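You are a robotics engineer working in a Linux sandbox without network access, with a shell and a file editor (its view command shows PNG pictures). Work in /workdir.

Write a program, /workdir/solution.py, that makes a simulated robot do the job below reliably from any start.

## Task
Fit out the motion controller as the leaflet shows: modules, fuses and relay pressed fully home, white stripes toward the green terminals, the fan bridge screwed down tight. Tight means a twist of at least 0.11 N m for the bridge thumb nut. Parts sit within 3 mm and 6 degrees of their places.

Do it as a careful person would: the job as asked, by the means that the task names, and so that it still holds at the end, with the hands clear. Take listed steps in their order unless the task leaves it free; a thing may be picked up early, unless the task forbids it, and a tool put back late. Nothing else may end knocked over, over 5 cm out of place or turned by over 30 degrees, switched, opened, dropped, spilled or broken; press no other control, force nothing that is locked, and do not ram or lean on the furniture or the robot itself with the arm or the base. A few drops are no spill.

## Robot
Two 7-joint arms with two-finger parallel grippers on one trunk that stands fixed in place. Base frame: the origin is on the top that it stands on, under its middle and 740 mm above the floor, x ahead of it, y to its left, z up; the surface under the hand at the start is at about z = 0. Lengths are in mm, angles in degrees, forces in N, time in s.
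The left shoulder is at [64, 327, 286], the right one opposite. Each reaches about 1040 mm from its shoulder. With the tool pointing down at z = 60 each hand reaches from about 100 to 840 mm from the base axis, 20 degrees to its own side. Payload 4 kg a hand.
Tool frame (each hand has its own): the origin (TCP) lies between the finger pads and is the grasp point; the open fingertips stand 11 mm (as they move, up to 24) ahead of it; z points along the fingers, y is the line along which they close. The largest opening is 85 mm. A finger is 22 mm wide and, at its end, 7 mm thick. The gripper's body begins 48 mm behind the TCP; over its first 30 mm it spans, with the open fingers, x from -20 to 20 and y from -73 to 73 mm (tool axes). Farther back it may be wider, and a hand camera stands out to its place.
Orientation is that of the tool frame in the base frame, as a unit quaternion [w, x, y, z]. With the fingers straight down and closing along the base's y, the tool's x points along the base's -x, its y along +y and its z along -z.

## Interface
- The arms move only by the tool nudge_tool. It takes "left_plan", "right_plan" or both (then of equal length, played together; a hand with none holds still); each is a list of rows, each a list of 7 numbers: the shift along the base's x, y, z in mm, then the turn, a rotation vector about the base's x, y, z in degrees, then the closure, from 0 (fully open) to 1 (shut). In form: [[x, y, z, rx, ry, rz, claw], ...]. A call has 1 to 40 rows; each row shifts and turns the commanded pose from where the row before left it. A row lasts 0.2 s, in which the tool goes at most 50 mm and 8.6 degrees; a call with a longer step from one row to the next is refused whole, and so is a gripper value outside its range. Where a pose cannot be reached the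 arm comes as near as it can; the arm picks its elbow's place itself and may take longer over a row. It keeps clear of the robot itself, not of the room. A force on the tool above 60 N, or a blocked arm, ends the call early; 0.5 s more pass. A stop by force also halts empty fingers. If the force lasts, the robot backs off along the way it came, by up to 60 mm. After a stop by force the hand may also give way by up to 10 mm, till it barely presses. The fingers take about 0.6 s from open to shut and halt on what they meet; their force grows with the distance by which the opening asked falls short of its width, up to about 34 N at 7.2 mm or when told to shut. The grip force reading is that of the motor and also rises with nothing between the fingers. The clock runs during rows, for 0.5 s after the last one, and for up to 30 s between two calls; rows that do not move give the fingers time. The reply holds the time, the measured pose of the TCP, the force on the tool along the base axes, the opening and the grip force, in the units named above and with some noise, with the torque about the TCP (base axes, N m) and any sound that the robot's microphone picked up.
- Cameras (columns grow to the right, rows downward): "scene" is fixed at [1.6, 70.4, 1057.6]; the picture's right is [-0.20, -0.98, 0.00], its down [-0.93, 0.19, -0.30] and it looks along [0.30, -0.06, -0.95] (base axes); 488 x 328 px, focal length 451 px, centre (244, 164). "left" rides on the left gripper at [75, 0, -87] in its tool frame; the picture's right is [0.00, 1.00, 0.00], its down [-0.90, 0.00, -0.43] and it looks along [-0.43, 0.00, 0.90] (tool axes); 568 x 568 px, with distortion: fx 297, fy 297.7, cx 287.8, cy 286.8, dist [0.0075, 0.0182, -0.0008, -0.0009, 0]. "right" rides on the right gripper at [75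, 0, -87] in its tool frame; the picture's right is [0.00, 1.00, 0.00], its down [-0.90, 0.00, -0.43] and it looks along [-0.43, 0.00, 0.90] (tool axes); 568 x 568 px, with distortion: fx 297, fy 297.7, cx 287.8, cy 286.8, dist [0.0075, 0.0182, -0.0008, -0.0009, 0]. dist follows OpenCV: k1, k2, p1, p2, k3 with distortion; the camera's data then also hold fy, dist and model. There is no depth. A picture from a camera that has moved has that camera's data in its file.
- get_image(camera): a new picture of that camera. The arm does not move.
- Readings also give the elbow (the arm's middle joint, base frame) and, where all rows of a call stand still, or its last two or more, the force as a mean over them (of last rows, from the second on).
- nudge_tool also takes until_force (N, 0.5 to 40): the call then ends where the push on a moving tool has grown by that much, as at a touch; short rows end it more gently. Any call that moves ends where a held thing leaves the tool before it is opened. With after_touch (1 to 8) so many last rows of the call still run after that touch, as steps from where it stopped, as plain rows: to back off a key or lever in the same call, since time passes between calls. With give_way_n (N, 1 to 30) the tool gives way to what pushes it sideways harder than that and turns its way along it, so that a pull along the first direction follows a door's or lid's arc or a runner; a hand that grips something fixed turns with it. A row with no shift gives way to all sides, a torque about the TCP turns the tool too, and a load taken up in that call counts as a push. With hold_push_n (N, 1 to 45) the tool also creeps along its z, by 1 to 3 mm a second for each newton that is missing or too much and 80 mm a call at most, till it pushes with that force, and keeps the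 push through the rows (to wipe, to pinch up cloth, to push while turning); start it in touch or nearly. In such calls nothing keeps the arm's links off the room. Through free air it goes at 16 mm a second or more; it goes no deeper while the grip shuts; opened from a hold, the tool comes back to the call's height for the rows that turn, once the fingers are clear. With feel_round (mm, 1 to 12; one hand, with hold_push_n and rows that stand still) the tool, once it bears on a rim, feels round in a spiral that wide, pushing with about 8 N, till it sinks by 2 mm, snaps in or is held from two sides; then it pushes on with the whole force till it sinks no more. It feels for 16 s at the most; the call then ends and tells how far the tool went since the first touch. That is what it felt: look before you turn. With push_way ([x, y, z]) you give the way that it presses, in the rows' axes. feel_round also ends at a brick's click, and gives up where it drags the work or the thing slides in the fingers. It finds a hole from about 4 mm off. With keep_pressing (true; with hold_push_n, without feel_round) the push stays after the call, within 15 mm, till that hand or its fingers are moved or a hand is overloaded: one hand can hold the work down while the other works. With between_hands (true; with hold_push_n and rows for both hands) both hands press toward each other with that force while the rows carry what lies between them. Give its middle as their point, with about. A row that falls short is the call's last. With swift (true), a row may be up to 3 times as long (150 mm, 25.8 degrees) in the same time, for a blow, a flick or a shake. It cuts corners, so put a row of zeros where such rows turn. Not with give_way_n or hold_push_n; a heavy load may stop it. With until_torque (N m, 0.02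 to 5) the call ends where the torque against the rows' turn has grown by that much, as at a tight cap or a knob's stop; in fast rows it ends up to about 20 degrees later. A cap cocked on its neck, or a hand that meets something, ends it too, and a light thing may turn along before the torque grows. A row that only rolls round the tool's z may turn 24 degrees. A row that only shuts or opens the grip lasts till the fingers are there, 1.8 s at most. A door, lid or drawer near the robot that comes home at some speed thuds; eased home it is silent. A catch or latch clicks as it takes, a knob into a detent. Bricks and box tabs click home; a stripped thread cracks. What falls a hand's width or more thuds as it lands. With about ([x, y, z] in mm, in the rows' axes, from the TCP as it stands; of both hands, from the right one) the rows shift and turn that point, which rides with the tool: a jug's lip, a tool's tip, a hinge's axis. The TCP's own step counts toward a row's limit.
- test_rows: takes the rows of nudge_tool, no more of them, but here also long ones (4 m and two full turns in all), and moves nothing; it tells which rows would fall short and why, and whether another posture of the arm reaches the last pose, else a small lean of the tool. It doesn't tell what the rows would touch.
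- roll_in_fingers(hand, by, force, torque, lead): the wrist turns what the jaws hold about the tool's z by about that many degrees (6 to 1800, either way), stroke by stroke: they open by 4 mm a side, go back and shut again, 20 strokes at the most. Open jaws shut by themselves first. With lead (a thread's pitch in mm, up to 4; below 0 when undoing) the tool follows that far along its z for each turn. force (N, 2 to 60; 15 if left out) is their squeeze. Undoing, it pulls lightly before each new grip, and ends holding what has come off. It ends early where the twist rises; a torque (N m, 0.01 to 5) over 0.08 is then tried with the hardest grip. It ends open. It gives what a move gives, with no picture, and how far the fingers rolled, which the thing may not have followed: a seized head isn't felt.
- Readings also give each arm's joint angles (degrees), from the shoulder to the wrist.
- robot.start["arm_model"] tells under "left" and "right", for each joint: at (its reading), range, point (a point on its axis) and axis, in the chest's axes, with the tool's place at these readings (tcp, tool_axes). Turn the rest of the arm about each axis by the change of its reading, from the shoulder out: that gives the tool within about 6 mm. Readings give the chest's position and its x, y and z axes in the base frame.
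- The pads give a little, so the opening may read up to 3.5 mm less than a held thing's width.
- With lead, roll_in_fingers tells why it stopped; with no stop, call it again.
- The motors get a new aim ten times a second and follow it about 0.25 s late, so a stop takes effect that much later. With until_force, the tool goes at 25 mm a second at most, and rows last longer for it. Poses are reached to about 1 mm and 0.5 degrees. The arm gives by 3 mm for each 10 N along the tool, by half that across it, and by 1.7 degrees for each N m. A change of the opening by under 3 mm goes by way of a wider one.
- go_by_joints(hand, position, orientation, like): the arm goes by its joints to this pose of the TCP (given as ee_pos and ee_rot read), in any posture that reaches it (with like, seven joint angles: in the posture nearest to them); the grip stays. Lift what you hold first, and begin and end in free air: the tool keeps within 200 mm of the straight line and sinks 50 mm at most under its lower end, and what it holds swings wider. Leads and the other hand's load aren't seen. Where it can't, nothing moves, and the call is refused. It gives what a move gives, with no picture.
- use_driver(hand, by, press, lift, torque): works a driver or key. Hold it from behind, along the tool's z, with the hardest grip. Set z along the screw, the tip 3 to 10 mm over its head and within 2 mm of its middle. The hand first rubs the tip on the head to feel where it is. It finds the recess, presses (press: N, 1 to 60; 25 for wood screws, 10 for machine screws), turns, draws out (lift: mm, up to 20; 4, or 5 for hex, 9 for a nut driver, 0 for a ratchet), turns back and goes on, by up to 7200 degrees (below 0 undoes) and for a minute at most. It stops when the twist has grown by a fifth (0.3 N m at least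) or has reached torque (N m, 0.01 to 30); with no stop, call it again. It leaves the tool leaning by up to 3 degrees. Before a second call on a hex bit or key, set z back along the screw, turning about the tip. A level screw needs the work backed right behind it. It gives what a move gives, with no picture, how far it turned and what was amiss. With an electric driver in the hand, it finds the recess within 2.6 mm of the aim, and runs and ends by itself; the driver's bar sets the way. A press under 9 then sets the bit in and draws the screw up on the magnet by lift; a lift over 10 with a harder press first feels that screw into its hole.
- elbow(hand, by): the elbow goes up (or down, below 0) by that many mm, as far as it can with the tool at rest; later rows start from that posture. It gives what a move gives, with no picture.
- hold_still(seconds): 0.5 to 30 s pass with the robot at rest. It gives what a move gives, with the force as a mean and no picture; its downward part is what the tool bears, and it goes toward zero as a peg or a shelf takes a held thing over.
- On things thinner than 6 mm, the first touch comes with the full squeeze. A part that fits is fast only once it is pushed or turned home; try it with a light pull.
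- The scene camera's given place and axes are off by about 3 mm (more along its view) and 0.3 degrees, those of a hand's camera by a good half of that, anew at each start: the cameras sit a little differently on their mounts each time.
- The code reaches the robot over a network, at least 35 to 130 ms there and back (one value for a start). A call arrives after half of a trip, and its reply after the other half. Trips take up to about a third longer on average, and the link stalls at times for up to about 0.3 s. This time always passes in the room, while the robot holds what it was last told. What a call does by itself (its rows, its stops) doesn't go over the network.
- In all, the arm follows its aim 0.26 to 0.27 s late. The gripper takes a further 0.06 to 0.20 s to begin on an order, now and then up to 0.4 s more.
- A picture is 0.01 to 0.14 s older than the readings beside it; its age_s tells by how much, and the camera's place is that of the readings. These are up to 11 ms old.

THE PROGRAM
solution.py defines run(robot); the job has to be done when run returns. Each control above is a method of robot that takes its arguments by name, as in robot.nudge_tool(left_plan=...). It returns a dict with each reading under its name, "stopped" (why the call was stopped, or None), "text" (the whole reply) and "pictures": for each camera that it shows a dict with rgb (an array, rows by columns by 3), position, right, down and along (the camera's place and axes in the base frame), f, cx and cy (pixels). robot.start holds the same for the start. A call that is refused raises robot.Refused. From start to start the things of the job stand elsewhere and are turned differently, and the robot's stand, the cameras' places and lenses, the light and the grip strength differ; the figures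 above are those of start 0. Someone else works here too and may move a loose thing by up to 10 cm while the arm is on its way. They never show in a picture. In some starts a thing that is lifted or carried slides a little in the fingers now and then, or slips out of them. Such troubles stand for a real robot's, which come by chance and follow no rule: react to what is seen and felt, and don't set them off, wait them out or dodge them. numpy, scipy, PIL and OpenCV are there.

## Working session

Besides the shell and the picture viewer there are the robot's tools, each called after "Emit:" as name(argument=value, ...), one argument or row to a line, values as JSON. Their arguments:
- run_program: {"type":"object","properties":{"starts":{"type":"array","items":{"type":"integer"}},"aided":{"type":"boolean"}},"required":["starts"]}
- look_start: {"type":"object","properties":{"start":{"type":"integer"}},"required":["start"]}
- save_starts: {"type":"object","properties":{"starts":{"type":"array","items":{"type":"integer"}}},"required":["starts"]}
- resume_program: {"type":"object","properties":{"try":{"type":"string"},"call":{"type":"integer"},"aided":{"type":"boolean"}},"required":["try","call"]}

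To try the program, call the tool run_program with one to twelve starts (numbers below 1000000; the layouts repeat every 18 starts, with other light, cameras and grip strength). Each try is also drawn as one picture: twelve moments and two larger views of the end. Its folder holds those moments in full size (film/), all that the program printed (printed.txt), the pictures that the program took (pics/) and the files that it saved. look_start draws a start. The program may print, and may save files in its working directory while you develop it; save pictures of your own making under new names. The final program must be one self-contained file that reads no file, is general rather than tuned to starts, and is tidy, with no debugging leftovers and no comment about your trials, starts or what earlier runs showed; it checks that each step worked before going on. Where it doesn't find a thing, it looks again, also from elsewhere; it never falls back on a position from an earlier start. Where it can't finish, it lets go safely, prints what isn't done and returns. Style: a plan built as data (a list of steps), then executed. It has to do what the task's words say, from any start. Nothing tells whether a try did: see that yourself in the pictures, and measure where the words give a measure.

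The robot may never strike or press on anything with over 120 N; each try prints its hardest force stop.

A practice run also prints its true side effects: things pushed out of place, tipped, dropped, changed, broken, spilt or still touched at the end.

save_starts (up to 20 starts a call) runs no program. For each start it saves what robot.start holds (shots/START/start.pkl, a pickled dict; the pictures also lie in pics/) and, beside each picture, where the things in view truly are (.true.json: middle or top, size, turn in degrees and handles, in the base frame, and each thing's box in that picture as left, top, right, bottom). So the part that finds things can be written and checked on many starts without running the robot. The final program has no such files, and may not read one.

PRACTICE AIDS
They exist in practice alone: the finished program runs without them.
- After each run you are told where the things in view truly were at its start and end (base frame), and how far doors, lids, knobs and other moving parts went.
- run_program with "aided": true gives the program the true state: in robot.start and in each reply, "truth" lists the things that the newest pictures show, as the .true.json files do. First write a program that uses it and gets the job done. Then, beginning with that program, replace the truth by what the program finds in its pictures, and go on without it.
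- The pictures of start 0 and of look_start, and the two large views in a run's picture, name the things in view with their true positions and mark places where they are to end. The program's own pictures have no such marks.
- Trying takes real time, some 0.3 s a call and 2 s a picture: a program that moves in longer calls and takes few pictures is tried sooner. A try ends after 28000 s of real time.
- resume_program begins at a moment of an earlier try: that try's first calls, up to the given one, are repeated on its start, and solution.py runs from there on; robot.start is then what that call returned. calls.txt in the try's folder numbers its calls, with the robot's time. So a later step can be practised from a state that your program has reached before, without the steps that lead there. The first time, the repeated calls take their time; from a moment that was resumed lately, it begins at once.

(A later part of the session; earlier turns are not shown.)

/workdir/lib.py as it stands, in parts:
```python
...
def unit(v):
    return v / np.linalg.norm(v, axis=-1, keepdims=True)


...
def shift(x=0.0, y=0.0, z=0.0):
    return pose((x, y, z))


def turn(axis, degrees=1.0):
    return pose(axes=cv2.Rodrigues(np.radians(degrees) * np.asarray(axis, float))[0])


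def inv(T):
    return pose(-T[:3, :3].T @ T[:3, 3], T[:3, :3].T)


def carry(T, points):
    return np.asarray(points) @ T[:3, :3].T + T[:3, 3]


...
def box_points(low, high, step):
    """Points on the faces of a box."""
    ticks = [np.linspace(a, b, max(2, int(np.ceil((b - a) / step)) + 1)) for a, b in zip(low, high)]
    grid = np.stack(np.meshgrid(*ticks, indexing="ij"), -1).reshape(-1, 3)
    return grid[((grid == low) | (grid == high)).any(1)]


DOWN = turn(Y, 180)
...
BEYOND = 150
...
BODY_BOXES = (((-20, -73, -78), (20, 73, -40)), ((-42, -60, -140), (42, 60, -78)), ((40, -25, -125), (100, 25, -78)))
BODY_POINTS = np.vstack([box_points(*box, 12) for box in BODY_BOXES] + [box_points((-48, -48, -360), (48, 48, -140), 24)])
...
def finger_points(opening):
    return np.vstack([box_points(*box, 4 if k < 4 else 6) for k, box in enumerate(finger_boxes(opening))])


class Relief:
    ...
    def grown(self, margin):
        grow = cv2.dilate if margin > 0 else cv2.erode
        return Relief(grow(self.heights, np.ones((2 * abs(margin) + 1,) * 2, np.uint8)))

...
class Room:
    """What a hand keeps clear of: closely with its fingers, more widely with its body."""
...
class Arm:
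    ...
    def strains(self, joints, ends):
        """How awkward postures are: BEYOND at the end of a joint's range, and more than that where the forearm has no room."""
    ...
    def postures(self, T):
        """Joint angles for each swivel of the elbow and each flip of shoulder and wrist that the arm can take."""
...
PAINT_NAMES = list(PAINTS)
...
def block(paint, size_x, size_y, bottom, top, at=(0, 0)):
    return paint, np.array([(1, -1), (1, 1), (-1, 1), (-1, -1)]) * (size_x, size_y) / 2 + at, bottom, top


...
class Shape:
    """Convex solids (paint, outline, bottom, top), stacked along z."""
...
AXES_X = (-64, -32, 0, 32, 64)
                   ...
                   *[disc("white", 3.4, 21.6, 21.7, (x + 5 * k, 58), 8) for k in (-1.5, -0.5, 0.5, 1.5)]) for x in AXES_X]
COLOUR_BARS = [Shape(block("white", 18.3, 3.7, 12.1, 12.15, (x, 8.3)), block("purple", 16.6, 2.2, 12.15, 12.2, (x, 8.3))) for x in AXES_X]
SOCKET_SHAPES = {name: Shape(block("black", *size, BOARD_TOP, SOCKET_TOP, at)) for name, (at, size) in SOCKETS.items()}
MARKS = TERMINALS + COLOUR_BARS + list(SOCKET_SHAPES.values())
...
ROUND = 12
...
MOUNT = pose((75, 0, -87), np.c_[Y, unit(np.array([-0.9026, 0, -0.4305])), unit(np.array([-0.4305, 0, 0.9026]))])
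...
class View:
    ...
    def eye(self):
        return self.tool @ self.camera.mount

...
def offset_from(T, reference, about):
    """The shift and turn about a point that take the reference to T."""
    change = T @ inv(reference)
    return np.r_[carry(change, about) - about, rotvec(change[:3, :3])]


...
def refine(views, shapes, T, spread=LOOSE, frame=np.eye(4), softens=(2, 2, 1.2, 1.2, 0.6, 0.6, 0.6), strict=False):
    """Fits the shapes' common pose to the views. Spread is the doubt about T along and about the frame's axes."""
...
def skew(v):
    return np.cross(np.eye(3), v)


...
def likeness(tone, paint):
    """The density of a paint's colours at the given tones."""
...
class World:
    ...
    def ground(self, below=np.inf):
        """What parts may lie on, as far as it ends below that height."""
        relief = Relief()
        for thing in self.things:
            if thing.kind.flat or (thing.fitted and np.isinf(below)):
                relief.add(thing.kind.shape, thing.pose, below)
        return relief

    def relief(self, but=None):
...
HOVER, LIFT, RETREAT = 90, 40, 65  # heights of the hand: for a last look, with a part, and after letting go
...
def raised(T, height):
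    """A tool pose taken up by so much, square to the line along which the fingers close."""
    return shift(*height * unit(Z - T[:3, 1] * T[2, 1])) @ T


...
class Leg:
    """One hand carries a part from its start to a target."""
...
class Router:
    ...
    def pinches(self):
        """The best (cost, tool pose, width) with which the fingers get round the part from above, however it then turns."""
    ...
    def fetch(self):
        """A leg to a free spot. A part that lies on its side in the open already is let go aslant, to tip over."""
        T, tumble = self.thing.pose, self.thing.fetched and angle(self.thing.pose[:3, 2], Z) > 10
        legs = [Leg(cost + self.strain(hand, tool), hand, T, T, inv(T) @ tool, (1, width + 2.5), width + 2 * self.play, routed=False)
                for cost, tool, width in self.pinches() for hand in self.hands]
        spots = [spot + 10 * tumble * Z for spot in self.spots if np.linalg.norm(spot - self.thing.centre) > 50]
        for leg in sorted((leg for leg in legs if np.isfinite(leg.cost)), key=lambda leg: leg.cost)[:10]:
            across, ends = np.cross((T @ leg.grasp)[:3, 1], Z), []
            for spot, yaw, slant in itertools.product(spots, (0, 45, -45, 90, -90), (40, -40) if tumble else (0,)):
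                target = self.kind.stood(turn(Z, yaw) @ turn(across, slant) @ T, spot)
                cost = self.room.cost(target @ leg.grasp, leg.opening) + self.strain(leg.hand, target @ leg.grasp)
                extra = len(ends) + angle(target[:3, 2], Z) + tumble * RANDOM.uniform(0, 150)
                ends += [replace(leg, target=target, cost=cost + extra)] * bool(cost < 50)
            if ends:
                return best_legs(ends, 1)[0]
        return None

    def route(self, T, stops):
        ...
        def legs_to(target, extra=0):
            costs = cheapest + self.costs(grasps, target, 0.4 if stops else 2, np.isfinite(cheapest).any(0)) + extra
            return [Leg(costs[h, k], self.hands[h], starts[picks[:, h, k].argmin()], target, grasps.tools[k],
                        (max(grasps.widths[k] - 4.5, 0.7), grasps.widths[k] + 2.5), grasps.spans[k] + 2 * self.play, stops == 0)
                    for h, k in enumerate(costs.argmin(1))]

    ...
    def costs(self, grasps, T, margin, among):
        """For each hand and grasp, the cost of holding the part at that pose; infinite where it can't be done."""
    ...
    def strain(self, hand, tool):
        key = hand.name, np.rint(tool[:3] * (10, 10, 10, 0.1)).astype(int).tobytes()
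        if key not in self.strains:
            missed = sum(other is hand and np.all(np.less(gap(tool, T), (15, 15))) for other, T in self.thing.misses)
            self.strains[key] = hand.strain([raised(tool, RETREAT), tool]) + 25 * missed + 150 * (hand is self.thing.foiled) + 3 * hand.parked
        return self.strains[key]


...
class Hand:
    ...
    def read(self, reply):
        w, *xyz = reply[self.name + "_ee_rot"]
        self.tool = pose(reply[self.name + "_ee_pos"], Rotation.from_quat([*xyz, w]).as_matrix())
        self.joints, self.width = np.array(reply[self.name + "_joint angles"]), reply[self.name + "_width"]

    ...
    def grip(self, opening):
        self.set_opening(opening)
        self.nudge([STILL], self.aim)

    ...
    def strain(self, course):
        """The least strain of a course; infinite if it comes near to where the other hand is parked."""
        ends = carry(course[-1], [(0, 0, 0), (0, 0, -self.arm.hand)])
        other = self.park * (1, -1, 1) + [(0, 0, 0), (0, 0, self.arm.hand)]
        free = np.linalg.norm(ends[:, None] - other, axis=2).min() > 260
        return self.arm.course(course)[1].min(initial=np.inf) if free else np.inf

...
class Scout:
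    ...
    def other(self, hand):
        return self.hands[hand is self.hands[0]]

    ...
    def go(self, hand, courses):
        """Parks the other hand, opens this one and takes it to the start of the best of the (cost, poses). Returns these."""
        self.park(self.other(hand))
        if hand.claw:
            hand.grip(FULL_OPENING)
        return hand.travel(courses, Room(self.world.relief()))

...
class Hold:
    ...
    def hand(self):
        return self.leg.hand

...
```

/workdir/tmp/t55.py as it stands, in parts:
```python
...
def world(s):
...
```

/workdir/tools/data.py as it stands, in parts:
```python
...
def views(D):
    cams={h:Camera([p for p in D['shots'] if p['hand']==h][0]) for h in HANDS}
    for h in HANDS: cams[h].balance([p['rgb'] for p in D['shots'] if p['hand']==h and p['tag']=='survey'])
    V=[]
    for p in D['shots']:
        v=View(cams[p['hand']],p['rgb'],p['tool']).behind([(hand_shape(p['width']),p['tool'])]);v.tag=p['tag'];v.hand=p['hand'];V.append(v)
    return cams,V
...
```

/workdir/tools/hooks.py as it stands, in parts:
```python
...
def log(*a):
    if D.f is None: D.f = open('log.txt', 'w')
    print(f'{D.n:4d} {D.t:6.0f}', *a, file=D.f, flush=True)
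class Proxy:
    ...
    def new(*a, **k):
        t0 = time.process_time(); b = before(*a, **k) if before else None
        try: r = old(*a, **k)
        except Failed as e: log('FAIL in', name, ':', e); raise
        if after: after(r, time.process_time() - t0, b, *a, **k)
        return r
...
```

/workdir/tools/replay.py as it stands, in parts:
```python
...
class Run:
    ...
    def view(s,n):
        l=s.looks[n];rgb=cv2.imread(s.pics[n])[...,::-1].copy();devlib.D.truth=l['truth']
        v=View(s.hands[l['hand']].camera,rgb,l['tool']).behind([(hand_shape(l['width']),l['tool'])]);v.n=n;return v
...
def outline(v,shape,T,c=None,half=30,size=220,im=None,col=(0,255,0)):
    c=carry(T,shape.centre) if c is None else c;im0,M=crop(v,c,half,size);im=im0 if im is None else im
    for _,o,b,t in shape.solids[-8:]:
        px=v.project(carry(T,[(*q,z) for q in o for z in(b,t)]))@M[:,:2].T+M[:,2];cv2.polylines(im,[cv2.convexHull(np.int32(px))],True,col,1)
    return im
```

```bash
cd /workdir && cat src/e_finding.py
```

```text
# ---------------------------------------------------------------- finding things by their colours

GROUND = {"wood": 1.0, "shadow": 0.3, "black": 0.01, "white": 0.01, "green": 0.003}
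GRID_STEP = 3.0
GRID = np.stack(np.meshgrid(np.arange(30, 700, GRID_STEP), np.arange(-780, 780, GRID_STEP), [0], indexing="ij"), -1)[:, :, 0]


def cell_of(point):
    return tuple(np.clip(np.rint((point - GRID[0, 0])[:2] / GRID_STEP).astype(int), 0, np.subtract(GRID.shape[:2], 1)))


def tones(rgb):
    """Warmth beside a neutral grey, magenta and brightness of colours."""
    red, green, blue = np.moveaxis(np.log(rgb + np.float32(0.02)), -1, 0)
    return (red - blue) / 2 - 0.12, (red + blue) / 2 - green, np.log(rgb.mean(-1) + 0.02)


def likeness(tone, paint):
    """The density of a paint's colours at the given tones."""
    colour, *spreads = PAINTS[paint]
    usual = [float(value) for value in tones(np.array(colour))]
    warm, magenta, bright = (a - b for a, b in zip(tone, usual))
    along = unit(np.array([usual[0] + 0.02, usual[1]])).tolist()
    offsets = warm * along[0] + magenta * along[1], magenta * along[0] - warm * along[1], bright
    return (1 + sum((a / b) ** 2 for a, b in zip(offsets, spreads)) / 9) ** -6 / float(15 * np.prod(spreads))


class Evidence:
    """For a window of a picture: how much better each paint explains a pixel than the table and the known things do."""

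    def __init__(self, view, window, paints, known, coarse=1):
        self.view, self.window, self.coarse = view, window, coarse
        self.nearness = cut(view.hidden, window).astype(np.float32)
        labels = np.full(self.nearness.shape, -1)
        for shape, T in known:
            own = view.window(carry(T, shape.corners), 1) or (0, 0, 0, 0)
            own = (*np.maximum(own[:2], window[:2]), *np.minimum(own[2:], window[2:]))
            if own[0] < own[2] and own[1] < own[3]:
                faces, nearness = view.draw(shape, T, own, 1)
                part = np.subtract(own, window[:2] * 2)
                front = nearness > cut(self.nearness, part)
                cut(self.nearness, part)[front] = nearness[front]
                cut(labels, part)[front] = shape.paints[shape.shades[faces[front] - 1]]
        labels, self.nearness = labels[::coarse, ::coarse], self.nearness[::coarse, ::coarse]
        self.tone = tones(smooth(view.crop(window), 0.4 * coarse)[::coarse, ::coarse])
        ground = 0.002 + sum(share * likeness(self.tone, paint) for paint, share in GROUND.items())
        for paint in np.unique(labels[labels >= 0]):
            near = cv2.dilate((labels == paint).astype(np.uint8), np.ones((5, 5) if coarse == 1 else (3, 3), np.uint8))
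            ground = ground + near * likeness(self.tone, PAINT_NAMES[paint])
        self.slots = np.zeros(len(PAINTS), int)
        self.slots[paints] = np.arange(len(paints))
        self.maps = np.dstack([np.log(np.minimum(likeness(self.tone, PAINT_NAMES[paint]) / ground + 0.1, 15)) for paint in paints])
        self.labelled = labels >= 0

    def cells(self, points):
        """Row and column for points in the camera's frame, and whether they are in plain sight."""
        pixels = np.rint((self.view.camera.project(points) - np.float32(self.window[:2])) / self.coarse).astype(int)
        cols, rows = np.clip(pixels[..., 0], 0, self.maps.shape[1] - 1), np.clip(pixels[..., 1], 0, self.maps.shape[0] - 1)
        inside = (cols == pixels[..., 0]) & (rows == pixels[..., 1]) & (points[..., 2] > 20)
        return rows, cols, inside & (self.nearness[rows, cols] * (points[..., 2] - 5) < 1)

    def score(self, kind, axes, centres):
        """For each pose (axes and centre): the evidence summed over the area seen, and that area."""
        eye = self.view.eye
        sights = np.einsum("pji,pj->pi", axes, eye[:3, 3] - centres)
        points, paints, areas = (column[np.argmax(sights @ kind.SIGHTS.T, 1)] for column in kind.looks)
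        points = points @ np.float32(axes.transpose(0, 2, 1) @ eye[:3, :3]) + np.float32(carry(inv(eye), centres))[:, None]
        rows, cols, seen = self.cells(points)
        return np.array([np.mean(self.maps[rows, cols, self.slots[paints]] * seen, 1), seen.mean(1)]) * areas

    def stray(self, kind, T):
        """The area of the kind's own paint round the shape, as a share of the shape's area."""
        faces = self.view.draw(kind.shape, T, self.window, 1)[0][::self.coarse, ::self.coarse]
        distance = cv2.distanceTransform((faces == 0).astype(np.uint8), cv2.DIST_L2, 3)
        ring = (distance > 1.5) & (distance < 3 + 0.4 * np.sqrt(np.sum(faces > 0)))
        return np.sum(self.maps[..., self.slots[PAINT_NAMES.index(kind.paint)]][ring] > 1) / (np.sum(faces > 0) + 10)


def paint_maps(views, paints, known):
    """For each paint, the mean evidence over the table's grid at the height where the views agree best."""
    levels = (5, 14, 24)
    sums = np.zeros((len(levels), *GRID.shape[:2], len(paints) + 1), np.float32)
    for view in views:
        evidence = Evidence(view, view.whole, [PAINT_NAMES.index(paint) for paint in paints], known, 2)
        maps = np.dstack([evidence.maps, np.ones(evidence.maps.shape[:2], np.float32)])
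        for k, level in enumerate(levels):
            points = np.float32(carry(inv(view.eye), GRID + level * Z))
            ahead = np.abs(points[..., :2]).max(2) < points[..., 2]
            rows, cols, seen = evidence.cells(points[ahead])
            sums[k][ahead] += maps[rows, cols] * (seen * 300 ** 2 / np.sum(points[ahead] ** 2, 1))[:, None]
    return dict(zip(paints, np.moveaxis(np.maximum(sums[..., :-1] / (sums[..., -1:] + 0.2), 0).max(0), 2, 0)))


def morph(mask, operation, size):
    return cv2.morphologyEx(mask.astype(np.uint8), operation, np.ones((2 * int(size / GRID_STEP / 2) + 1,) * 2, np.uint8)) > 0


def footprint(shape, T, margin):
    outline = cv2.convexHull(np.int32((carry(T, shape.corners) - GRID[0, 0])[:, 1::-1] / GRID_STEP + 0.5))
    return morph(cv2.fillConvexPoly(np.zeros(GRID.shape[:2], np.uint8), outline, 1), cv2.MORPH_DILATE, 2 * margin)


class Table:
    """What the views tell of the table: where it is bare, where parts may lie, and how high the other things on it are."""

    def __init__(self, views):
        seen, bare, wood = np.zeros((3, *GRID.shape[:2]), bool)
        for view in views:
            sees = view.sees(GRID, 2)
            cols, rows = np.rint(view.project(GRID[sees])).astype(int).T
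            tone = tones(smooth(view.crop(view.whole), 1.5)[rows, cols])
            like = {paint: likeness(tone, paint) for paint in ("wood", "shadow", "white", "grey")}
            seen |= sees
            bare[sees] |= like["wood"] + like["shadow"] > 1 + like["white"] + like["grey"]
            wood[sees] |= like["wood"] > 2 * like["shadow"] + 10
        outline = cv2.convexHull(np.argwhere(morph(wood, cv2.MORPH_OPEN, 40))[:, ::-1].astype(np.int32))
        self.top = (cv2.fillConvexPoly(np.zeros(seen.shape, np.uint8), outline, 1) > 0) & seen
        self.covered, self.seen = ~morph(bare, cv2.MORPH_OPEN, 15), seen

    def explain(self, shape, T):
        self.covered &= ~footprint(shape, T, 8)

    @property
    def bulky(self):
        return morph(self.covered, cv2.MORPH_OPEN, 66)

    def heights(self):
        """Bulky things are taken for leaflets that slope up away from the robot, the others to be as high as a hand is wide."""
        heights, bulky = np.zeros(GRID.shape[:2], np.float32), self.bulky
        for row in range(1, len(heights)):
            heights[row] = np.clip(heights[row - 1] + 1.8 * GRID_STEP, 12, 280) * bulky[row]
        others = morph(self.covered & ~morph(bulky, cv2.MORPH_DILATE, 12) & self.seen, cv2.MORPH_OPEN, 22)
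        return np.maximum(heights, 100 * morph(others, cv2.MORPH_DILATE, 40))


def peaks(field, kind, count):
    """The places on the table where a thing of that size would cover most of the field."""
    sigma = min(kind.shape.radius / 3.5, 30) / GRID_STEP
    field = smooth(np.ascontiguousarray(field), sigma)
    if not kind.flat:
        field = field - 0.8 * smooth(field, 3 * sigma)
    tops = np.argwhere((field == cv2.dilate(field, np.ones((2 * int(2 * sigma) + 1,) * 2, np.uint8))) & (field > 0.08))
    return [GRID[tuple(top)] for top in sorted(tops, key=lambda top: -field[tuple(top)])[:count]]


@dataclass(eq=False)
class Match:
    """A pose of a kind, with the mean evidence of its colours and the area (mm² per view) over which they are seen."""

    kind: Kind
    pose: np.ndarray
    quality: float
    area: float

    @property
    def score(self):
        return self.quality * self.area

    @property
    def centre(self):
        return carry(self.pose, self.kind.shape.centre)


def evidence_round(views, kind, place, known, limit=4):
    """The evidence round a place in the views that show it best."""
    reach = kind.shape.radius * 1.25 + 14
    ball = place + reach * sphere(40) * (1, 1, min(1, 35 / reach))
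    worth = {view: np.mean(view.sees(place + 0.6 * (ball - place))) / np.linalg.norm(view.eye[:3, 3] - place) for view in views}
    best = [view for view in sorted(views, key=worth.get, reverse=True)[:limit] if worth[view] > 0.4 * max(worth.values())]
    near = [(shape, T) for shape, T in known if np.linalg.norm(carry(T, shape.centre) - place) < shape.radius + reach + 40]
    windows = [(view, view.window(ball, 3) or (view.whole if kind.flat else None)) for view in best]
    return [Evidence(view, window, np.unique(kind.shape.paints), near, 1 if reach < 60 else 2) for view, window in windows if window]


def judge(evidences, kind, T):
    score, area = sum(evidence.score(kind, T[None, :3, :3], carry(T, [kind.shape.centre])) for evidence in evidences)[:, 0]
    stray = np.median([evidence.stray(kind, T) for evidence in evidences])
    quality = score / (area + 10) - 2.5 * stray
    return Match(kind, T, quality, area / len(evidences))


def search(evidences, kind, place, floor, tries, keep):
    """Climbs from many random poses near a place to the few different ones with the most evidence."""
    shape, random = kind.shape, np.random.default_rng(0)
    rests = random.choice([np.eye(4)] + kind.rests, tries)[:, :3, :3]
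    axes = Rotation.from_rotvec(random.uniform(-np.pi, np.pi, (tries, 1)) * Z).as_matrix() @ rests
    if shape.radius < 50:
        axes[:tries // 4] = Rotation.random(tries // 4, random_state=0).as_matrix()
    hull = shape.corners[ConvexHull(shape.corners).vertices] - shape.centre
    centres = place + random.normal(0, shape.radius / 7, (tries, 3))
    centres[:, 2] = floor * random.integers(2, size=tries) - np.min(axes[:, 2] @ hull.T, 1)
    centres[::3, 2] = centres[::3, 2] if kind.flat else np.maximum(centres[::3, 2], place[2])
    scores = sum(evidence.score(kind, axes, centres)[0] for evidence in evidences)
    for stage, stride in enumerate((1, 0.8, 0.6, 0.4, 0.25, 0.15, 0.08)):
        for _ in range(2 + 2 * stage):
            steps = random.normal(0, stride, (len(axes), 6)) * ([1.5 + shape.radius / 10] * 3 + [0.25 - shape.radius / 1000] * 3)
            steps *= (1, 1, 0, 0, 0, 1) if kind.flat else random.random(steps.shape) < 0.55
            new_axes, new_centres = Rotation.from_rotvec(steps[:, 3:]).as_matrix() @ axes, centres + steps[:, :3]
            new_centres[:, 2] = np.maximum(new_centres[:, 2], -np.min(new_axes[:, 2] @ hull.T, 1))
            new_scores = sum(evidence.score(kind, new_axes, new_centres)[0] for evidence in evidences)
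            better = new_scores > scores
            axes[better], centres[better], scores[better] = new_axes[better], new_centres[better], new_scores[better]
        order = np.argsort(-scores)
        axes, centres, scores = axes[order], centres[order], scores[order]
        repeats = np.tril(turns_between(kind, axes, axes) < 25, -1).sum(1)
        order = np.sort(np.argsort(np.arange(len(axes)) + len(axes) * 0.15 * repeats)[:max(len(axes) // 2, 16)])
        axes, centres, scores = axes[order], centres[order], scores[order]
    fresh = ~np.tril(turns_between(kind, axes, axes) < 25, -1).any(1)
    return [pose(centre - R @ shape.centre, R) for R, centre in zip(axes[fresh][:keep], centres[fresh])]


def turns_between(kind, first, second):
    """The angles between two sets of axes, but for turns in which the kind looks alike."""
    if kind.symmetry == ROUND:
        cosines = first[:, :, 2] @ second[:, :, 2].T
    else:
        twins = [(second @ T[:3, :3]).reshape(-1, 9) for T in kind.twins(np.eye(4))]
        cosines = (np.max([first.reshape(-1, 9) @ twin.T for twin in twins], 0) - 1) / 2
    return np.degrees(np.arccos(np.clip(cosines, -1, 1)))


def taken(place, known):
    """Whether the middle of a known part is there."""
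    return any(shape.radius < 50 and np.linalg.norm(carry(T, shape.centre) - place) < 7 for shape, T in known)


def find(views, wanted, known, chance_for):
    """The best matches that don't overlap, for a list of kinds in which a kind may come more than once."""
    fields, matches, found = paint_maps(views, list({kind.paint for kind in wanted}), known), [], []
    for kind in dict.fromkeys(wanted):
        rivals = sum(other.paint in (kind.paint, {"blue": "navy", "navy": "blue"}.get(kind.paint)) for other in wanted)
        chance = chance_for(kind)
        for place in peaks(fields[kind.paint] * chance, kind, rivals + (2 if kind.shape.radius > 50 else 5)):
            evidences = evidence_round(views, kind, place + 12 * Z, known)
            if evidences:
                match = judge(evidences, kind, search(evidences, kind, place, 8, 160, 1)[0])
                matches.append(replace(match, quality=match.quality * chance[cell_of(match.centre)]))
    for match in sorted(matches, key=lambda match: -match.score * abs(match.quality)):
        apart = all(np.linalg.norm((match.centre - other.centre)[:2]) > 0.7 * min(match.kind.shape.radius, other.kind.shape.radius)
                    for other in found)
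        lacking = sum(other.kind is match.kind for other in found) < wanted.count(match.kind)
        if apart and lacking and not taken(match.centre, known) and match.quality > 0.25:
            found.append(match)
    return found


def mismatches(views, shape, poses):
    """How badly each of the poses explains the views, as a share of the least."""
    errors = np.zeros(len(poses))
    for view in views:
        window = view.window(np.vstack([carry(T, shape.corners) for T in poses]), 7)
        sketches = [Sketch(view, shape, T, 0.5, window) for T in poses] if window else []
        if sketches and all(sketch.window for sketch in sketches):
            inside, free = np.max([sketch.inside for sketch in sketches], 0), np.min([sketch.free for sketch in sketches], 0)
            behind = fill_in(sketches[0].image, (inside < 0.03) * free)
            sizes = [np.sum(sketch.colour(behind, strict=True) ** 2, 2) for sketch in sketches]
            errors += [np.sum(np.log1p(size / 0.06 ** 2) * free * (inside >= 0.03)) for size in sizes]
    return (errors + 1) / (errors.min() + 1)


def agreement(views, shapes, T):
    """How well the edges of the drawn shapes agree with those in the views, from 0 to 1."""
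    sums = np.zeros(3)
    for sketch in (Sketch(view, shape, T, 0.8) for view in views for shape in shapes):
        if sketch.window:
            sketch.colour(strict=True)
            mask = (sketch.free * (sketch.inside > 0.05))[..., None]
            seen, drawn = (np.dstack(np.gradient(np.sqrt(np.abs(image)), axis=(0, 1))) * mask for image in (sketch.image, sketch.drawn))
            sums += np.sum(seen * drawn), np.sum(seen ** 2), np.sum(drawn ** 2)
    return sums[0] / (np.sqrt(sums[1] * sums[2]) + 1e-3)


def present(evidences, kind, T):
    """Whether the thing is seen at that pose: by its colours or, where it gleams or mirrors, by its edges."""
    quality = judge(evidences, kind, T).quality
    return quality > 0.9 or agreement([evidence.view for evidence in evidences], [kind.shape], T) > 0.7 - 0.15 * quality


def glitter(views, T):
    """The mean fine contrast in the views where a relay's blades would be, leaving out the edges of its case."""
    total = np.zeros(2)
    for sketch in (Sketch(view, RELAY, T, 0) for view in views):
        case = sketch.window and Sketch(sketch.view, RELAY_CASE, T, 0.8, sketch.window)
        if case and case.window:
            plain = np.maximum(case.cover.max(2), 1 - case.inside) > 0.95
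            blades = sketch.cover[..., sketch.paints == PAINT_NAMES.index("metal")].sum(2) * sketch.free * plain
            grey = np.log(sketch.image.mean(2) + 0.05)
            total += np.sum(blades * np.abs(smooth(grey, 0.8) - smooth(grey, 1.8))), blades.sum()
    return total[0] / (total[1] + 20)


def facing(views, kind, T):
    """Of the turns that leave the body's outline as it is, the one whose stripe, print and blades agree with the views."""
    poses = [T @ turn(Z, degrees) for degrees in range(0, 360 // kind.symmetry, 180)]
    if kind.shape is RELAY:
        poses = [T @ turned_about(np.eye(4), RELAY_CASE.centre, way) for way in Rotation.create_group("O").as_rotvec(degrees=True)]
        poses = [other for other in poses if abs(carry(other, RELAY.corners)[:, 2].min() - carry(T, RELAY.corners)[:, 2].min()) < 1.5]
        T = poses[np.argmin(mismatches(views, RELAY, poses) - [4 * glitter(views, other) for other in poses])]
        poses = [T @ turn(Z, degrees) for degrees in range(0, 360, 90)]
    return poses[np.argmin(mismatches(views, kind.shape, poses))]


def locate_flat(views, kind, T, known):
    """The exact pose of a tray or the board, from a rough one."""
    views = [evidence.view.behind(known) for evidence in evidence_round(views, kind, carry(T, kind.shape.centre), [], 4)]
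    T = refine(views, [kind.shape], kind.settled(T, 0), FLAT, softens=(6, 5, 5, 4, 4, 3, 3, 2))
    return refine(views, [kind.shape], facing(views, kind, T), FLAT, softens=(2, 1.5, 1, 0.6))


def locate(views, kind, believed, known, ground, floor):
    """The exact pose of a part near the believed one, or None. It rests on the ground, unless it clearly leans or stands higher."""
    shape, small, place = kind.shape, kind.shape.radius < 50, carry(believed, kind.shape.centre)
    for _ in range(3):
        evidences = evidence_round(views, kind, place, known, 3)
        if not evidences:
            return None
        guesses = [judge(evidences, kind, T) for T in search(evidences, kind, place, float(ground.under(place)), 600, 6 if small else 1)]
        best = max(guesses, key=lambda guess: guess.score)
        moved, place = np.linalg.norm(best.centre - place), best.centre
        if moved < 5 or best.quality < 0:
            break
    views = [evidence.view for evidence in evidences]
    worth, ring, tried = max(best.score, best.area, 1), sphere(60) * (1, 1, 0), []
    uneven = np.ptp(ground.under(best.centre + (shape.radius + 4) * ring)) > 1

    def consider(T, spread, doubt):
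        for other, other_spread, _ in tried:
            alike = turns_between(kind, T[None, :3, :3], other[None, :3, :3]) < 15
            near = np.abs(carry(T, shape.centre) - carry(other, shape.centre)) < (3, 3, 2 if spread is FLAT else 4)
            if alike and near.all() and other_spread is spread:
                return
        tried.append((refine(views, [shape], T, spread, softens=(1.5, 1.2, 1, 0.8, 0.6, 0.6), strict=True), spread, doubt))

    consider(kind.settled(believed, carry(believed, shape.corners)[:, 2].min()), LEVEL, 0.06 if uneven else 0.2)
    flips = [kind.flipped(best.pose, axis) for axis in (X, Y) if small]
    for T in [guess.pose for guess in guesses if guess.score >= best.score - 0.45 * worth] + flips + [believed]:
        for level in np.unique(ground.under(carry(T, shape.centre) + 3 * ring)) if small else []:
            consider(kind.settled(T, level), FLAT, 0)
        if uneven or T is best.pose:
            consider(kind.settled(T, carry(T, shape.corners)[:, 2].min()), LEVEL, 0.06 if uneven else 0.2)
            consider(T, LOOSE, 0.12 if uneven else 0.32)
    poses, spreads, doubts = zip(*tried)
    scores = np.array([judge(evidences, kind, T).score for T in poses])
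    sunk = np.array([max(-floor.clearance(carry(T, shape.corners)) - 1.2, 0) for T in poses])
    winner = np.argmin(mismatches(views, shape, poses) - 0.5 * scores / worth + doubts + np.minimum(0.5 * sunk, 0.7))
    T = refine(views, [shape], poses[winner], spreads[winner], softens=(2, 1.5, 1, 0.8), strict=True)
    T = refine(views, [shape], facing(views, kind, T), spreads[winner], softens=(0.8, 0.6, 0.5, 0.5))
    sure = present(evidences, kind, T) and agreement(views, [shape], T) > 0.52
    return kind.plain(T) if sure and not taken(carry(T, shape.centre), known) else None


def bar_colour(views, bar, T):
    """Whether the bar printed beside a driver's socket is red or purple."""
    sketches = [sketch for sketch in (Sketch(view, bar, T) for view in views) if sketch.window]
    total = np.zeros(3)
    for sketch in sketches:
        sketch.colour()
        total += (sketch.cover * sketch.free[..., None]).sum((0, 1)) * (sketch.paints == PAINT_NAMES.index("purple")) @ sketch.colours
    return "red" if total[0] > 1.7 * total[2] else "purple"
```

```bash
cd /workdir && cat > tools/wrap.py <<'E'
import ast,glob,io,sys,tokenize
W=120
def breaks(src):
    out={}; stack=[]; toks=list(tokenize.generate_tokens(io.StringIO(src).readline))
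    for a,t in zip(toks,toks[1:]):
        if a.type==tokenize.OP and a.string in '([{': stack.append(a.end[1])
        if a.type==tokenize.OP and a.string in ')]}': stack.pop()
        if stack and a.end[0]==t.start[0] and t.type!=tokenize.NL:
            w={'for':0,'if':1,'else':2,'and':2,'or':2,'+':4,'-':4,'&':4}.get(t.string) if t.start[1]>a.end[1] and a.string not in (',','in','=') else None
            if a.string==',': w=2
            if w is not None: out.setdefault(t.start[0],[]).append((len(stack)*10+w,t.start[1],stack[-1]))
    return out
for f in sorted(glob.glob('src/*.py')):
    src=open(f).read(); L=src.split('\n'); B=breaks(src); new=[]
    for n,l in enumerate(L,1):
        if len(l)>W:
            c=[(w,-col,col,ind) for w,col,ind in B.get(n,[]) if col<=W+1 and ind+len(l)-col<=W and w<=12 and ind<60 and len(l)-col>8]
            if c:
                w,_,col,ind=min(c); two=[l[:col].rstrip(),' '*ind+l[col:]]
                if 'show' in sys.argv: print('\n'.join(two))
                new+=two; continue
            if 'show' not in sys.argv: print(f[4],n,l.strip())
        new.append(l)
    out='\n'.join(new); assert ast.dump(ast.parse(out))==ast.dump(ast.parse(src))
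    if 'write' in sys.argv: open(f,'w').write(out)
E
python3 tools/wrap.py | cut -c1-62
```

```text
a 91 """Poses 12 mm or 2.7 degrees apart on the straight line 
b 26 BODY_POINTS = np.vstack([box_points(*box, 12) for box in 
b 78 """The heights of points on the hand, open or shut, and o
b 86 """How far each pose of a path must be raised to pass ove
b 112 """For rows of joint angles: the axes of the links, and 
b 130 """How awkward postures are: BEYOND at the end of a join
c 50 faces.append((first + np.array([i, j, n + j, n + i]), uni
c 126 COLOUR_BARS = [Shape(block("white", 18.3, 3.7, 12.1, 12.
c 185 looks.append((points.astype(np.float32), shape.paints[sh
d 12 self.focal, self.middle = np.array([picture["f"], picture
d 216 g = -H @ np.concatenate([(0, 0, T[2, 3], 0, 0, 0), *[off
d 220 link[:, k:k + 6] = -np.block([[axes, -np.radians(1) * sk
e 54 self.maps = np.dstack([np.log(np.minimum(likeness(self.to
e 69 points = points @ np.float32(axes.transpose(0, 2, 1) @ ey
e 106 """What the views tell of the table: where it is bare, w
e 130 """Bulky things are taken for leaflets that slope up awa
e 241 apart = all(np.linalg.norm((match.centre - other.centre)
e 295 """Of the turns that leave the body's outline as it is, 
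e 313 """The exact pose of a part near the believed one, or No
e 334 tried.append((refine(views, [shape], T, spread, softens=
e 360 total += (sketch.cover * sketch.free[..., None]).sum((0,
f 85 thing.fetched, thing.mishaps, thing.foiled, thing.misses 
g 29 lines = [(turn(Z, 90), 0)] + [(turn(Z, 0), 3)] * (kind.sy
g 39 patches = np.minimum(*[((margins > 0.5) & (side * aside >
g 83 """(Cost, tool poses) from over the start on: gliding to 
g 109 """Tries routes with wide margins first, then with narro
g 126 """The best (cost, tool pose, width) with which the fing
g 144 legs = [Leg(cost + self.strain(hand, tool), hand, T, T, 
g 168 (max(grasps.widths[k] - 4.5, 0.7), grasps.widths[k] + 2.
g 195 """Rests from which the seat may be reached in time, pos
g 222 self.strains[key] = hand.strain([raised(tool, RETREAT), 
h 92 """Screws what is between the fingers onward and leaves t
h 114 """Whether arm and hand stay clear of things, and the ha
h 168 ways = [(cost + strain + 0.15 * np.abs(posture - self.jo
h 185 return next((course for _, course, how, go in sorted(way
i 7 CLOSE_SIGHTS = np.array([(25, 70, 70), (25, -70, 70), (-45
i 27 """Parks the other hand, opens this one and takes it to t
i 47 choices.append([(abs(more), [shift(x, hand.side * y, 240)
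i 66 """Looks the table over with both hands, and finds the bo
i 106 hand = min(self.hands, key=lambda hand: np.mean([min(cos
j 55 """Slides a part down its studs to so far short of its se
j 66 """Puts a thumb nut on its thread and turns it tight. A t
j 111 """The (cost, poses) by which the free hand's shut finge
j 118 ground, things, points = self.world.ground().grown(2), R
j 245 """The steps that aren't done. After a pop, which tells 
```

```bash
cd /workdir && cat > tmp/tidy1.py <<'E'
import glob
R={
('a',91):'"""Poses 12 mm or 2.7 degrees apart on the line from start to end, spinning the short or the long way round."""',
('b',26):'BODY_POINTS = np.vstack([*[box_points(*box, 12) for box in BODY_BOXES],\n                         box_points((-48, -48, -360), (48, 48, -140), 24)])',
('b',78):'"""How high points on the hand, open or shut, and on its load are over what is under them, or the floor."""',
('b',86):'"""How far each pose of a path must be raised to pass over what is known and over any unseen part."""',
('b',112):'"""For rows of joint angles: the links\' axes and far ends. Link 2 ends at the elbow, link 3 at the wrist."""',
('b',130):'"""How awkward postures are: BEYOND at the end of a joint\'s range, more where the forearm has no room."""',
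('c',50):'outward = unit(np.cross((*(outline[j] - outline[i]), 0), Z))\nfaces.append((first + np.array([i, j, n + j, n + i]), outward))',
('c',126):'COLOUR_BARS = [Shape(block("white", 18.3, 3.7, 12.1, 12.15, (x, 8.3)),\n                     block("purple", 16.6, 2.2, 12.15, 12.2, (x, 8.3))) for x in AXES_X]',
('c',185):'paints = shape.paints[shape.shades[faces[chosen] - 1]]\nlooks.append((points.astype(np.float32), paints, len(seen) / scale ** 2))',
('d',12):'self.focal = np.array([picture["f"], picture.get("fy", picture["f"])])\nself.middle = np.array([picture["cx"], picture["cy"]])',
('d',216):'mounts = [offset_from(camera.mount, MOUNT, MOUNT[:3, 3]) for camera in cameras]\ng = -H @ np.concatenate([(0, 0, T[2, 3], 0, 0, 0), *mounts])',
('d',220):'lever = np.radians(1) * skew(about - view.eye[:3, 3])\nlink[:, k:k + 6] = -np.block([[axes, -lever @ axes], [np.zeros((3, 3)), axes]])',
('e',54):'odds = np.dstack([likeness(self.tone, PAINT_NAMES[paint]) / ground for paint in paints])\nself.maps = np.log(np.minimum(odds + 0.1, 15))',
('e',69):'points = points @ np.float32(axes.transpose(0, 2, 1) @ eye[:3, :3])\npoints += np.float32(carry(inv(eye), centres))[:, None]',
('e',106):'"""What the views tell of the table: where it is bare, where parts may lie, and how high other things stand."""',
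('e',130):'"""Bulky things are taken for leaflets that slope up away from the robot, the others to be a hand high."""',
('e',241):'apart = all(np.linalg.norm((match.centre - other.centre)[:2])\n            > 0.7 * min(match.kind.shape.radius, other.kind.shape.radius) for other in found)',
('e',242):None,
('e',295):'"""Of the turns that leave the body\'s outline as it is, the one whose stripe, print and blades fit the views."""',
('e',313):'"""The exact pose of a part near the believed one, or None. It rests on the ground unless clearly seen not to."""',
('e',334):'T = refine(views, [shape], T, spread, softens=(1.5, 1.2, 1, 0.8, 0.6, 0.6), strict=True)\ntried.append((T, spread, doubt))',
('e',360):'areas = (sketch.cover * sketch.free[..., None]).sum((0, 1))\ntotal += areas * (sketch.paints == PAINT_NAMES.index("purple")) @ sketch.colours',
('f',85):'thing.fetched, thing.foiled = before.fetched, before.foiled\nthing.mishaps, thing.misses = before.mishaps, before.misses',
('g',29):'lines = [(turn(Z, 90), 0)]\nlines += [(turn(Z, 0), 3)] if kind.symmetry != ROUND else []\nlines += [(turn(X, 90), 10)] if kind.tips is None else []',
('g',39):'pads = [(margins > 0.5) & (side * aside > halves[:, None] - 0.35) for side in (-1, 1)]\npatches = np.minimum(*[pad @ areas[faces] for pad in pads])',
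('g',144):'legs = [Leg(cost + self.strain(hand, tool), hand, T, T, inv(T) @ tool, (1, width + 2.5), width + 2 * self.play,\n            routed=False) for cost, tool, width in self.pinches() for hand in self.hands]',
('g',145):None,
('g',83):'"""(Cost, tool poses) from over the start on: gliding to the target either way round or, at a price, not."""',
('g',109):'"""Tries routes with wide margins, then with narrow ones; failing these, only gets the part into the open."""',
('g',126):'"""The best (cost, tool pose, width) with which the fingers get round the part from above, even loosely."""',
('g',168):'(max(grasps.widths[k] - 4.5, 0.7), grasps.widths[k] + 2.5), grasps.spans[k] + 2 * self.play,\nlast=stops == 0) for h, k in enumerate(costs.argmin(1))]',
('g',169):None,
('g',195):'"""Rests from which the seat is few enough stops away, poses from which the part drops into them, and costs."""',
('g',222):'reluctance = 25 * missed + 150 * (hand is self.thing.foiled) + 3 * hand.parked\nself.strains[key] = hand.strain([raised(tool, RETREAT), tool]) + reluctance',
('h',92):'"""Screws what the fingers hold onward and leaves them open. Tells how far, and whether the torque came."""',
('h',114):'"""Whether arm and hand stay clear of things, and near the straight line, between two postures."""',
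('h',168):'extra = 200 if self.claw == 1 else 15\nways = [(cost + strain + 0.15 * np.abs(posture - self.joints).max() + extra, course, posture)',
('h',185):'ways.sort(key=lambda way: way[0])\nreturn next((course for _, course, how, go in ways if go(course, room, load, how)), None)',
('i',7):'CLOSE_SIGHTS = np.array([(25, 70, 70), (25, -70, 70), (-45, 0, 65), (-75, 0, 85)])  # the part, in the tool frame',
('i',27):'"""Parks the other hand, opens this one and takes it to the start of the best of the (cost, poses)."""',
('i',47):'over = shift(x, hand.side * y, 240) @ turn(Z, hand.side * yaw)\nchoices.append([(abs(more), [over @ turn(Z, more) @ DOWN]) for more in (0, 25, -25)])',
('i',66):'"""Looks the table over with both hands, and finds the board, the trays and the parts that aren\'t fitted."""',
('i',106):'hand = min(self.hands, key=lambda hand:\n           np.mean([min(cost, 200) for cost, _ in points[hand][:12]] or 200) + 12 * hand.parked)',
('j',55):'"""Slides a part down its studs to so far short of its seat, feeling round on their tips and their shoulders."""',
('j',66):'"""Puts a thumb nut on its thread and turns it tight. A twist that comes early counts only from a new grip."""',
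('j',111):'"""The (cost, poses) by which the free hand\'s shut fingers come down aslant to keep a tray from lifting."""',
('j',118):'ground, things = self.world.ground().grown(2), Room(self.world.relief())\npoints = np.vstack([BODY_POINTS, finger_points(0)])',
('j',245):'"""The steps that aren\'t done. A pop tells that something has left its socket; then all are pressed anew."""',
}
for f in sorted(glob.glob('src/*.py')):
    out=[]
    for n,l in enumerate(open(f).read().split('\n'),1):
        k=(f[4],n)
        if k in R:
            ind=l[:len(l)-len(l.lstrip())]
            if R[k] is None: print('drop',l.strip())
            else: out+=[ind+x for x in R[k].split('\n')]
        else: out.append(l)
    open(f,'w').write('\n'.join(out))
E
cp -r src tmp/src_033; python3 tmp/tidy1.py; python3 tools/wrap.py | cut -c1-130; python3 tools/wrap.py show | awk 'NR%2==0' | cut -c1-110 | sed 's/^ */ /' | paste -sd'|' | cut -c1-3000
```

```text
drop for other in found)
drop for cost, tool, width in self.pinches() for hand in self.hands]
drop for h, k in enumerate(costs.argmin(1))]
 degrees=True).as_matrix()| block(paint, *size, 8.5, 10.1),| disc("blue", 21.2, 4.4, 15.9),| *[rounded("walnut", 29.5, 19.6, 3, 4, 4.05, (x, 0)) for x in (-55, 55)],| for x in AXES_X]| ((21, -3.5), 19.5, 6),| for low, high in boxes]| np.ones(len(chosen))] @ axes.T| key=lambda down: down[2]):| cv2.dilate(nearness, reach))| A.T @ (self.image - rest).reshape(-1, 3) + 0.25 * paints)| for d, f in zip(((1, 0), (0, 1)), self.view.camera.focal)]| self.window)[use], self.nearness[use][:, None], self.view.eye, error[use]| for s in sketches if s.window)| -1)[:, :, 0]| self.maps.shape[1] - 1), np.clip(pixels[..., 1], 0, self.maps.shape[0] - 1)| np.ones((2 * int(size / GRID_STEP / 2) + 1,) * 2, np.uint8)) > 0| for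 view in views}| for view in sorted(views, key=worth.get, reverse=True)[:limit] if worth[view] > 0.4 * max(worth.va| for shape, T in known if np.linalg.norm(carry(T, shape.centre) - place) < shape.radius + reach + 4| for view, window in windows if window]| for evidence in evidences)[:, 0]| (len(axes), 6)) * ([1.5 + shape.radius / 10] * 3 + [0.25 - shape.radius / 10| 0), np.min([sketch.free for sketch in sketches], 0)| for image in (sketch.image, sketch.drawn))| for way in Rotation.create_group("O").as_rotvec(degrees=True)]| if abs(carry(other, RELAY.corners)[:, 2].min() - carry(T, RELAY.corners)[:, 2].min()) < 1.5]| for evidence in evidence_round(views, kind, carry(T, kind.shape.centre), [], 4)]| for T in search(evidences, kind, place, float(ground.under(place)), 600, 6 if small else 1)| for thing in self.things if not (thing is but or thing.kind.flat)] + self.on_board()[:1]| self.ground(BOARD_TOP + 1).grown(-2))| 1) * (robot.under(GRID) == 0)| 12) & (self.relief(thing).grown(2).under(GRID) == 0)| 100) - 0.06 * way - np.interp(GRID[..., 0], (100, 240, 280, 420, 700), (250, 10, 0,| lean) in enumerate(itertools.product(lines, (0,) if from_above else range(0, 360, 10))):| for k, sign in enumerate((1, -1))]| self.reaches[chosen, None] - back)| for T in self.kind.twins(self.seat))| torque=torque)| 2].min() - 45 or apart.min() < min(40, *apart[[0, -1]] -| for way in self.swings(courses)] + [(*way, self.glide) for way in self.glides(courses)]| (330, 420, -70))  # x, y, yaw| sorted(((cost + sameness(T), [T]) for cost, T in points[hand]), key=lambda course: course[| softens=(*softens, 1.2, 0.6, 0.6))| for place in carry(inv(tray.pose), [hold.pose[:3, 3], spot])]| ((30, 90), (30, 270), (30, 180), (40, 180), (42, 0), (53, 0| for cost, course in self.ways_onto(tray, hold, room) if np.isfinite(helper.strain(course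))]| if not any(t.kind.name == step.part and step.home(self.world.board, t.pose) for t in fitted)]| key=lambda thing: np.linalg.norm(thing.centre - step.seat_on(board)[:3, 3]) + 60 * thing.mi| 3], turns_between(kind, local[None, :3, :3], np.eye(3)[None| ("processor", "processor")]
```

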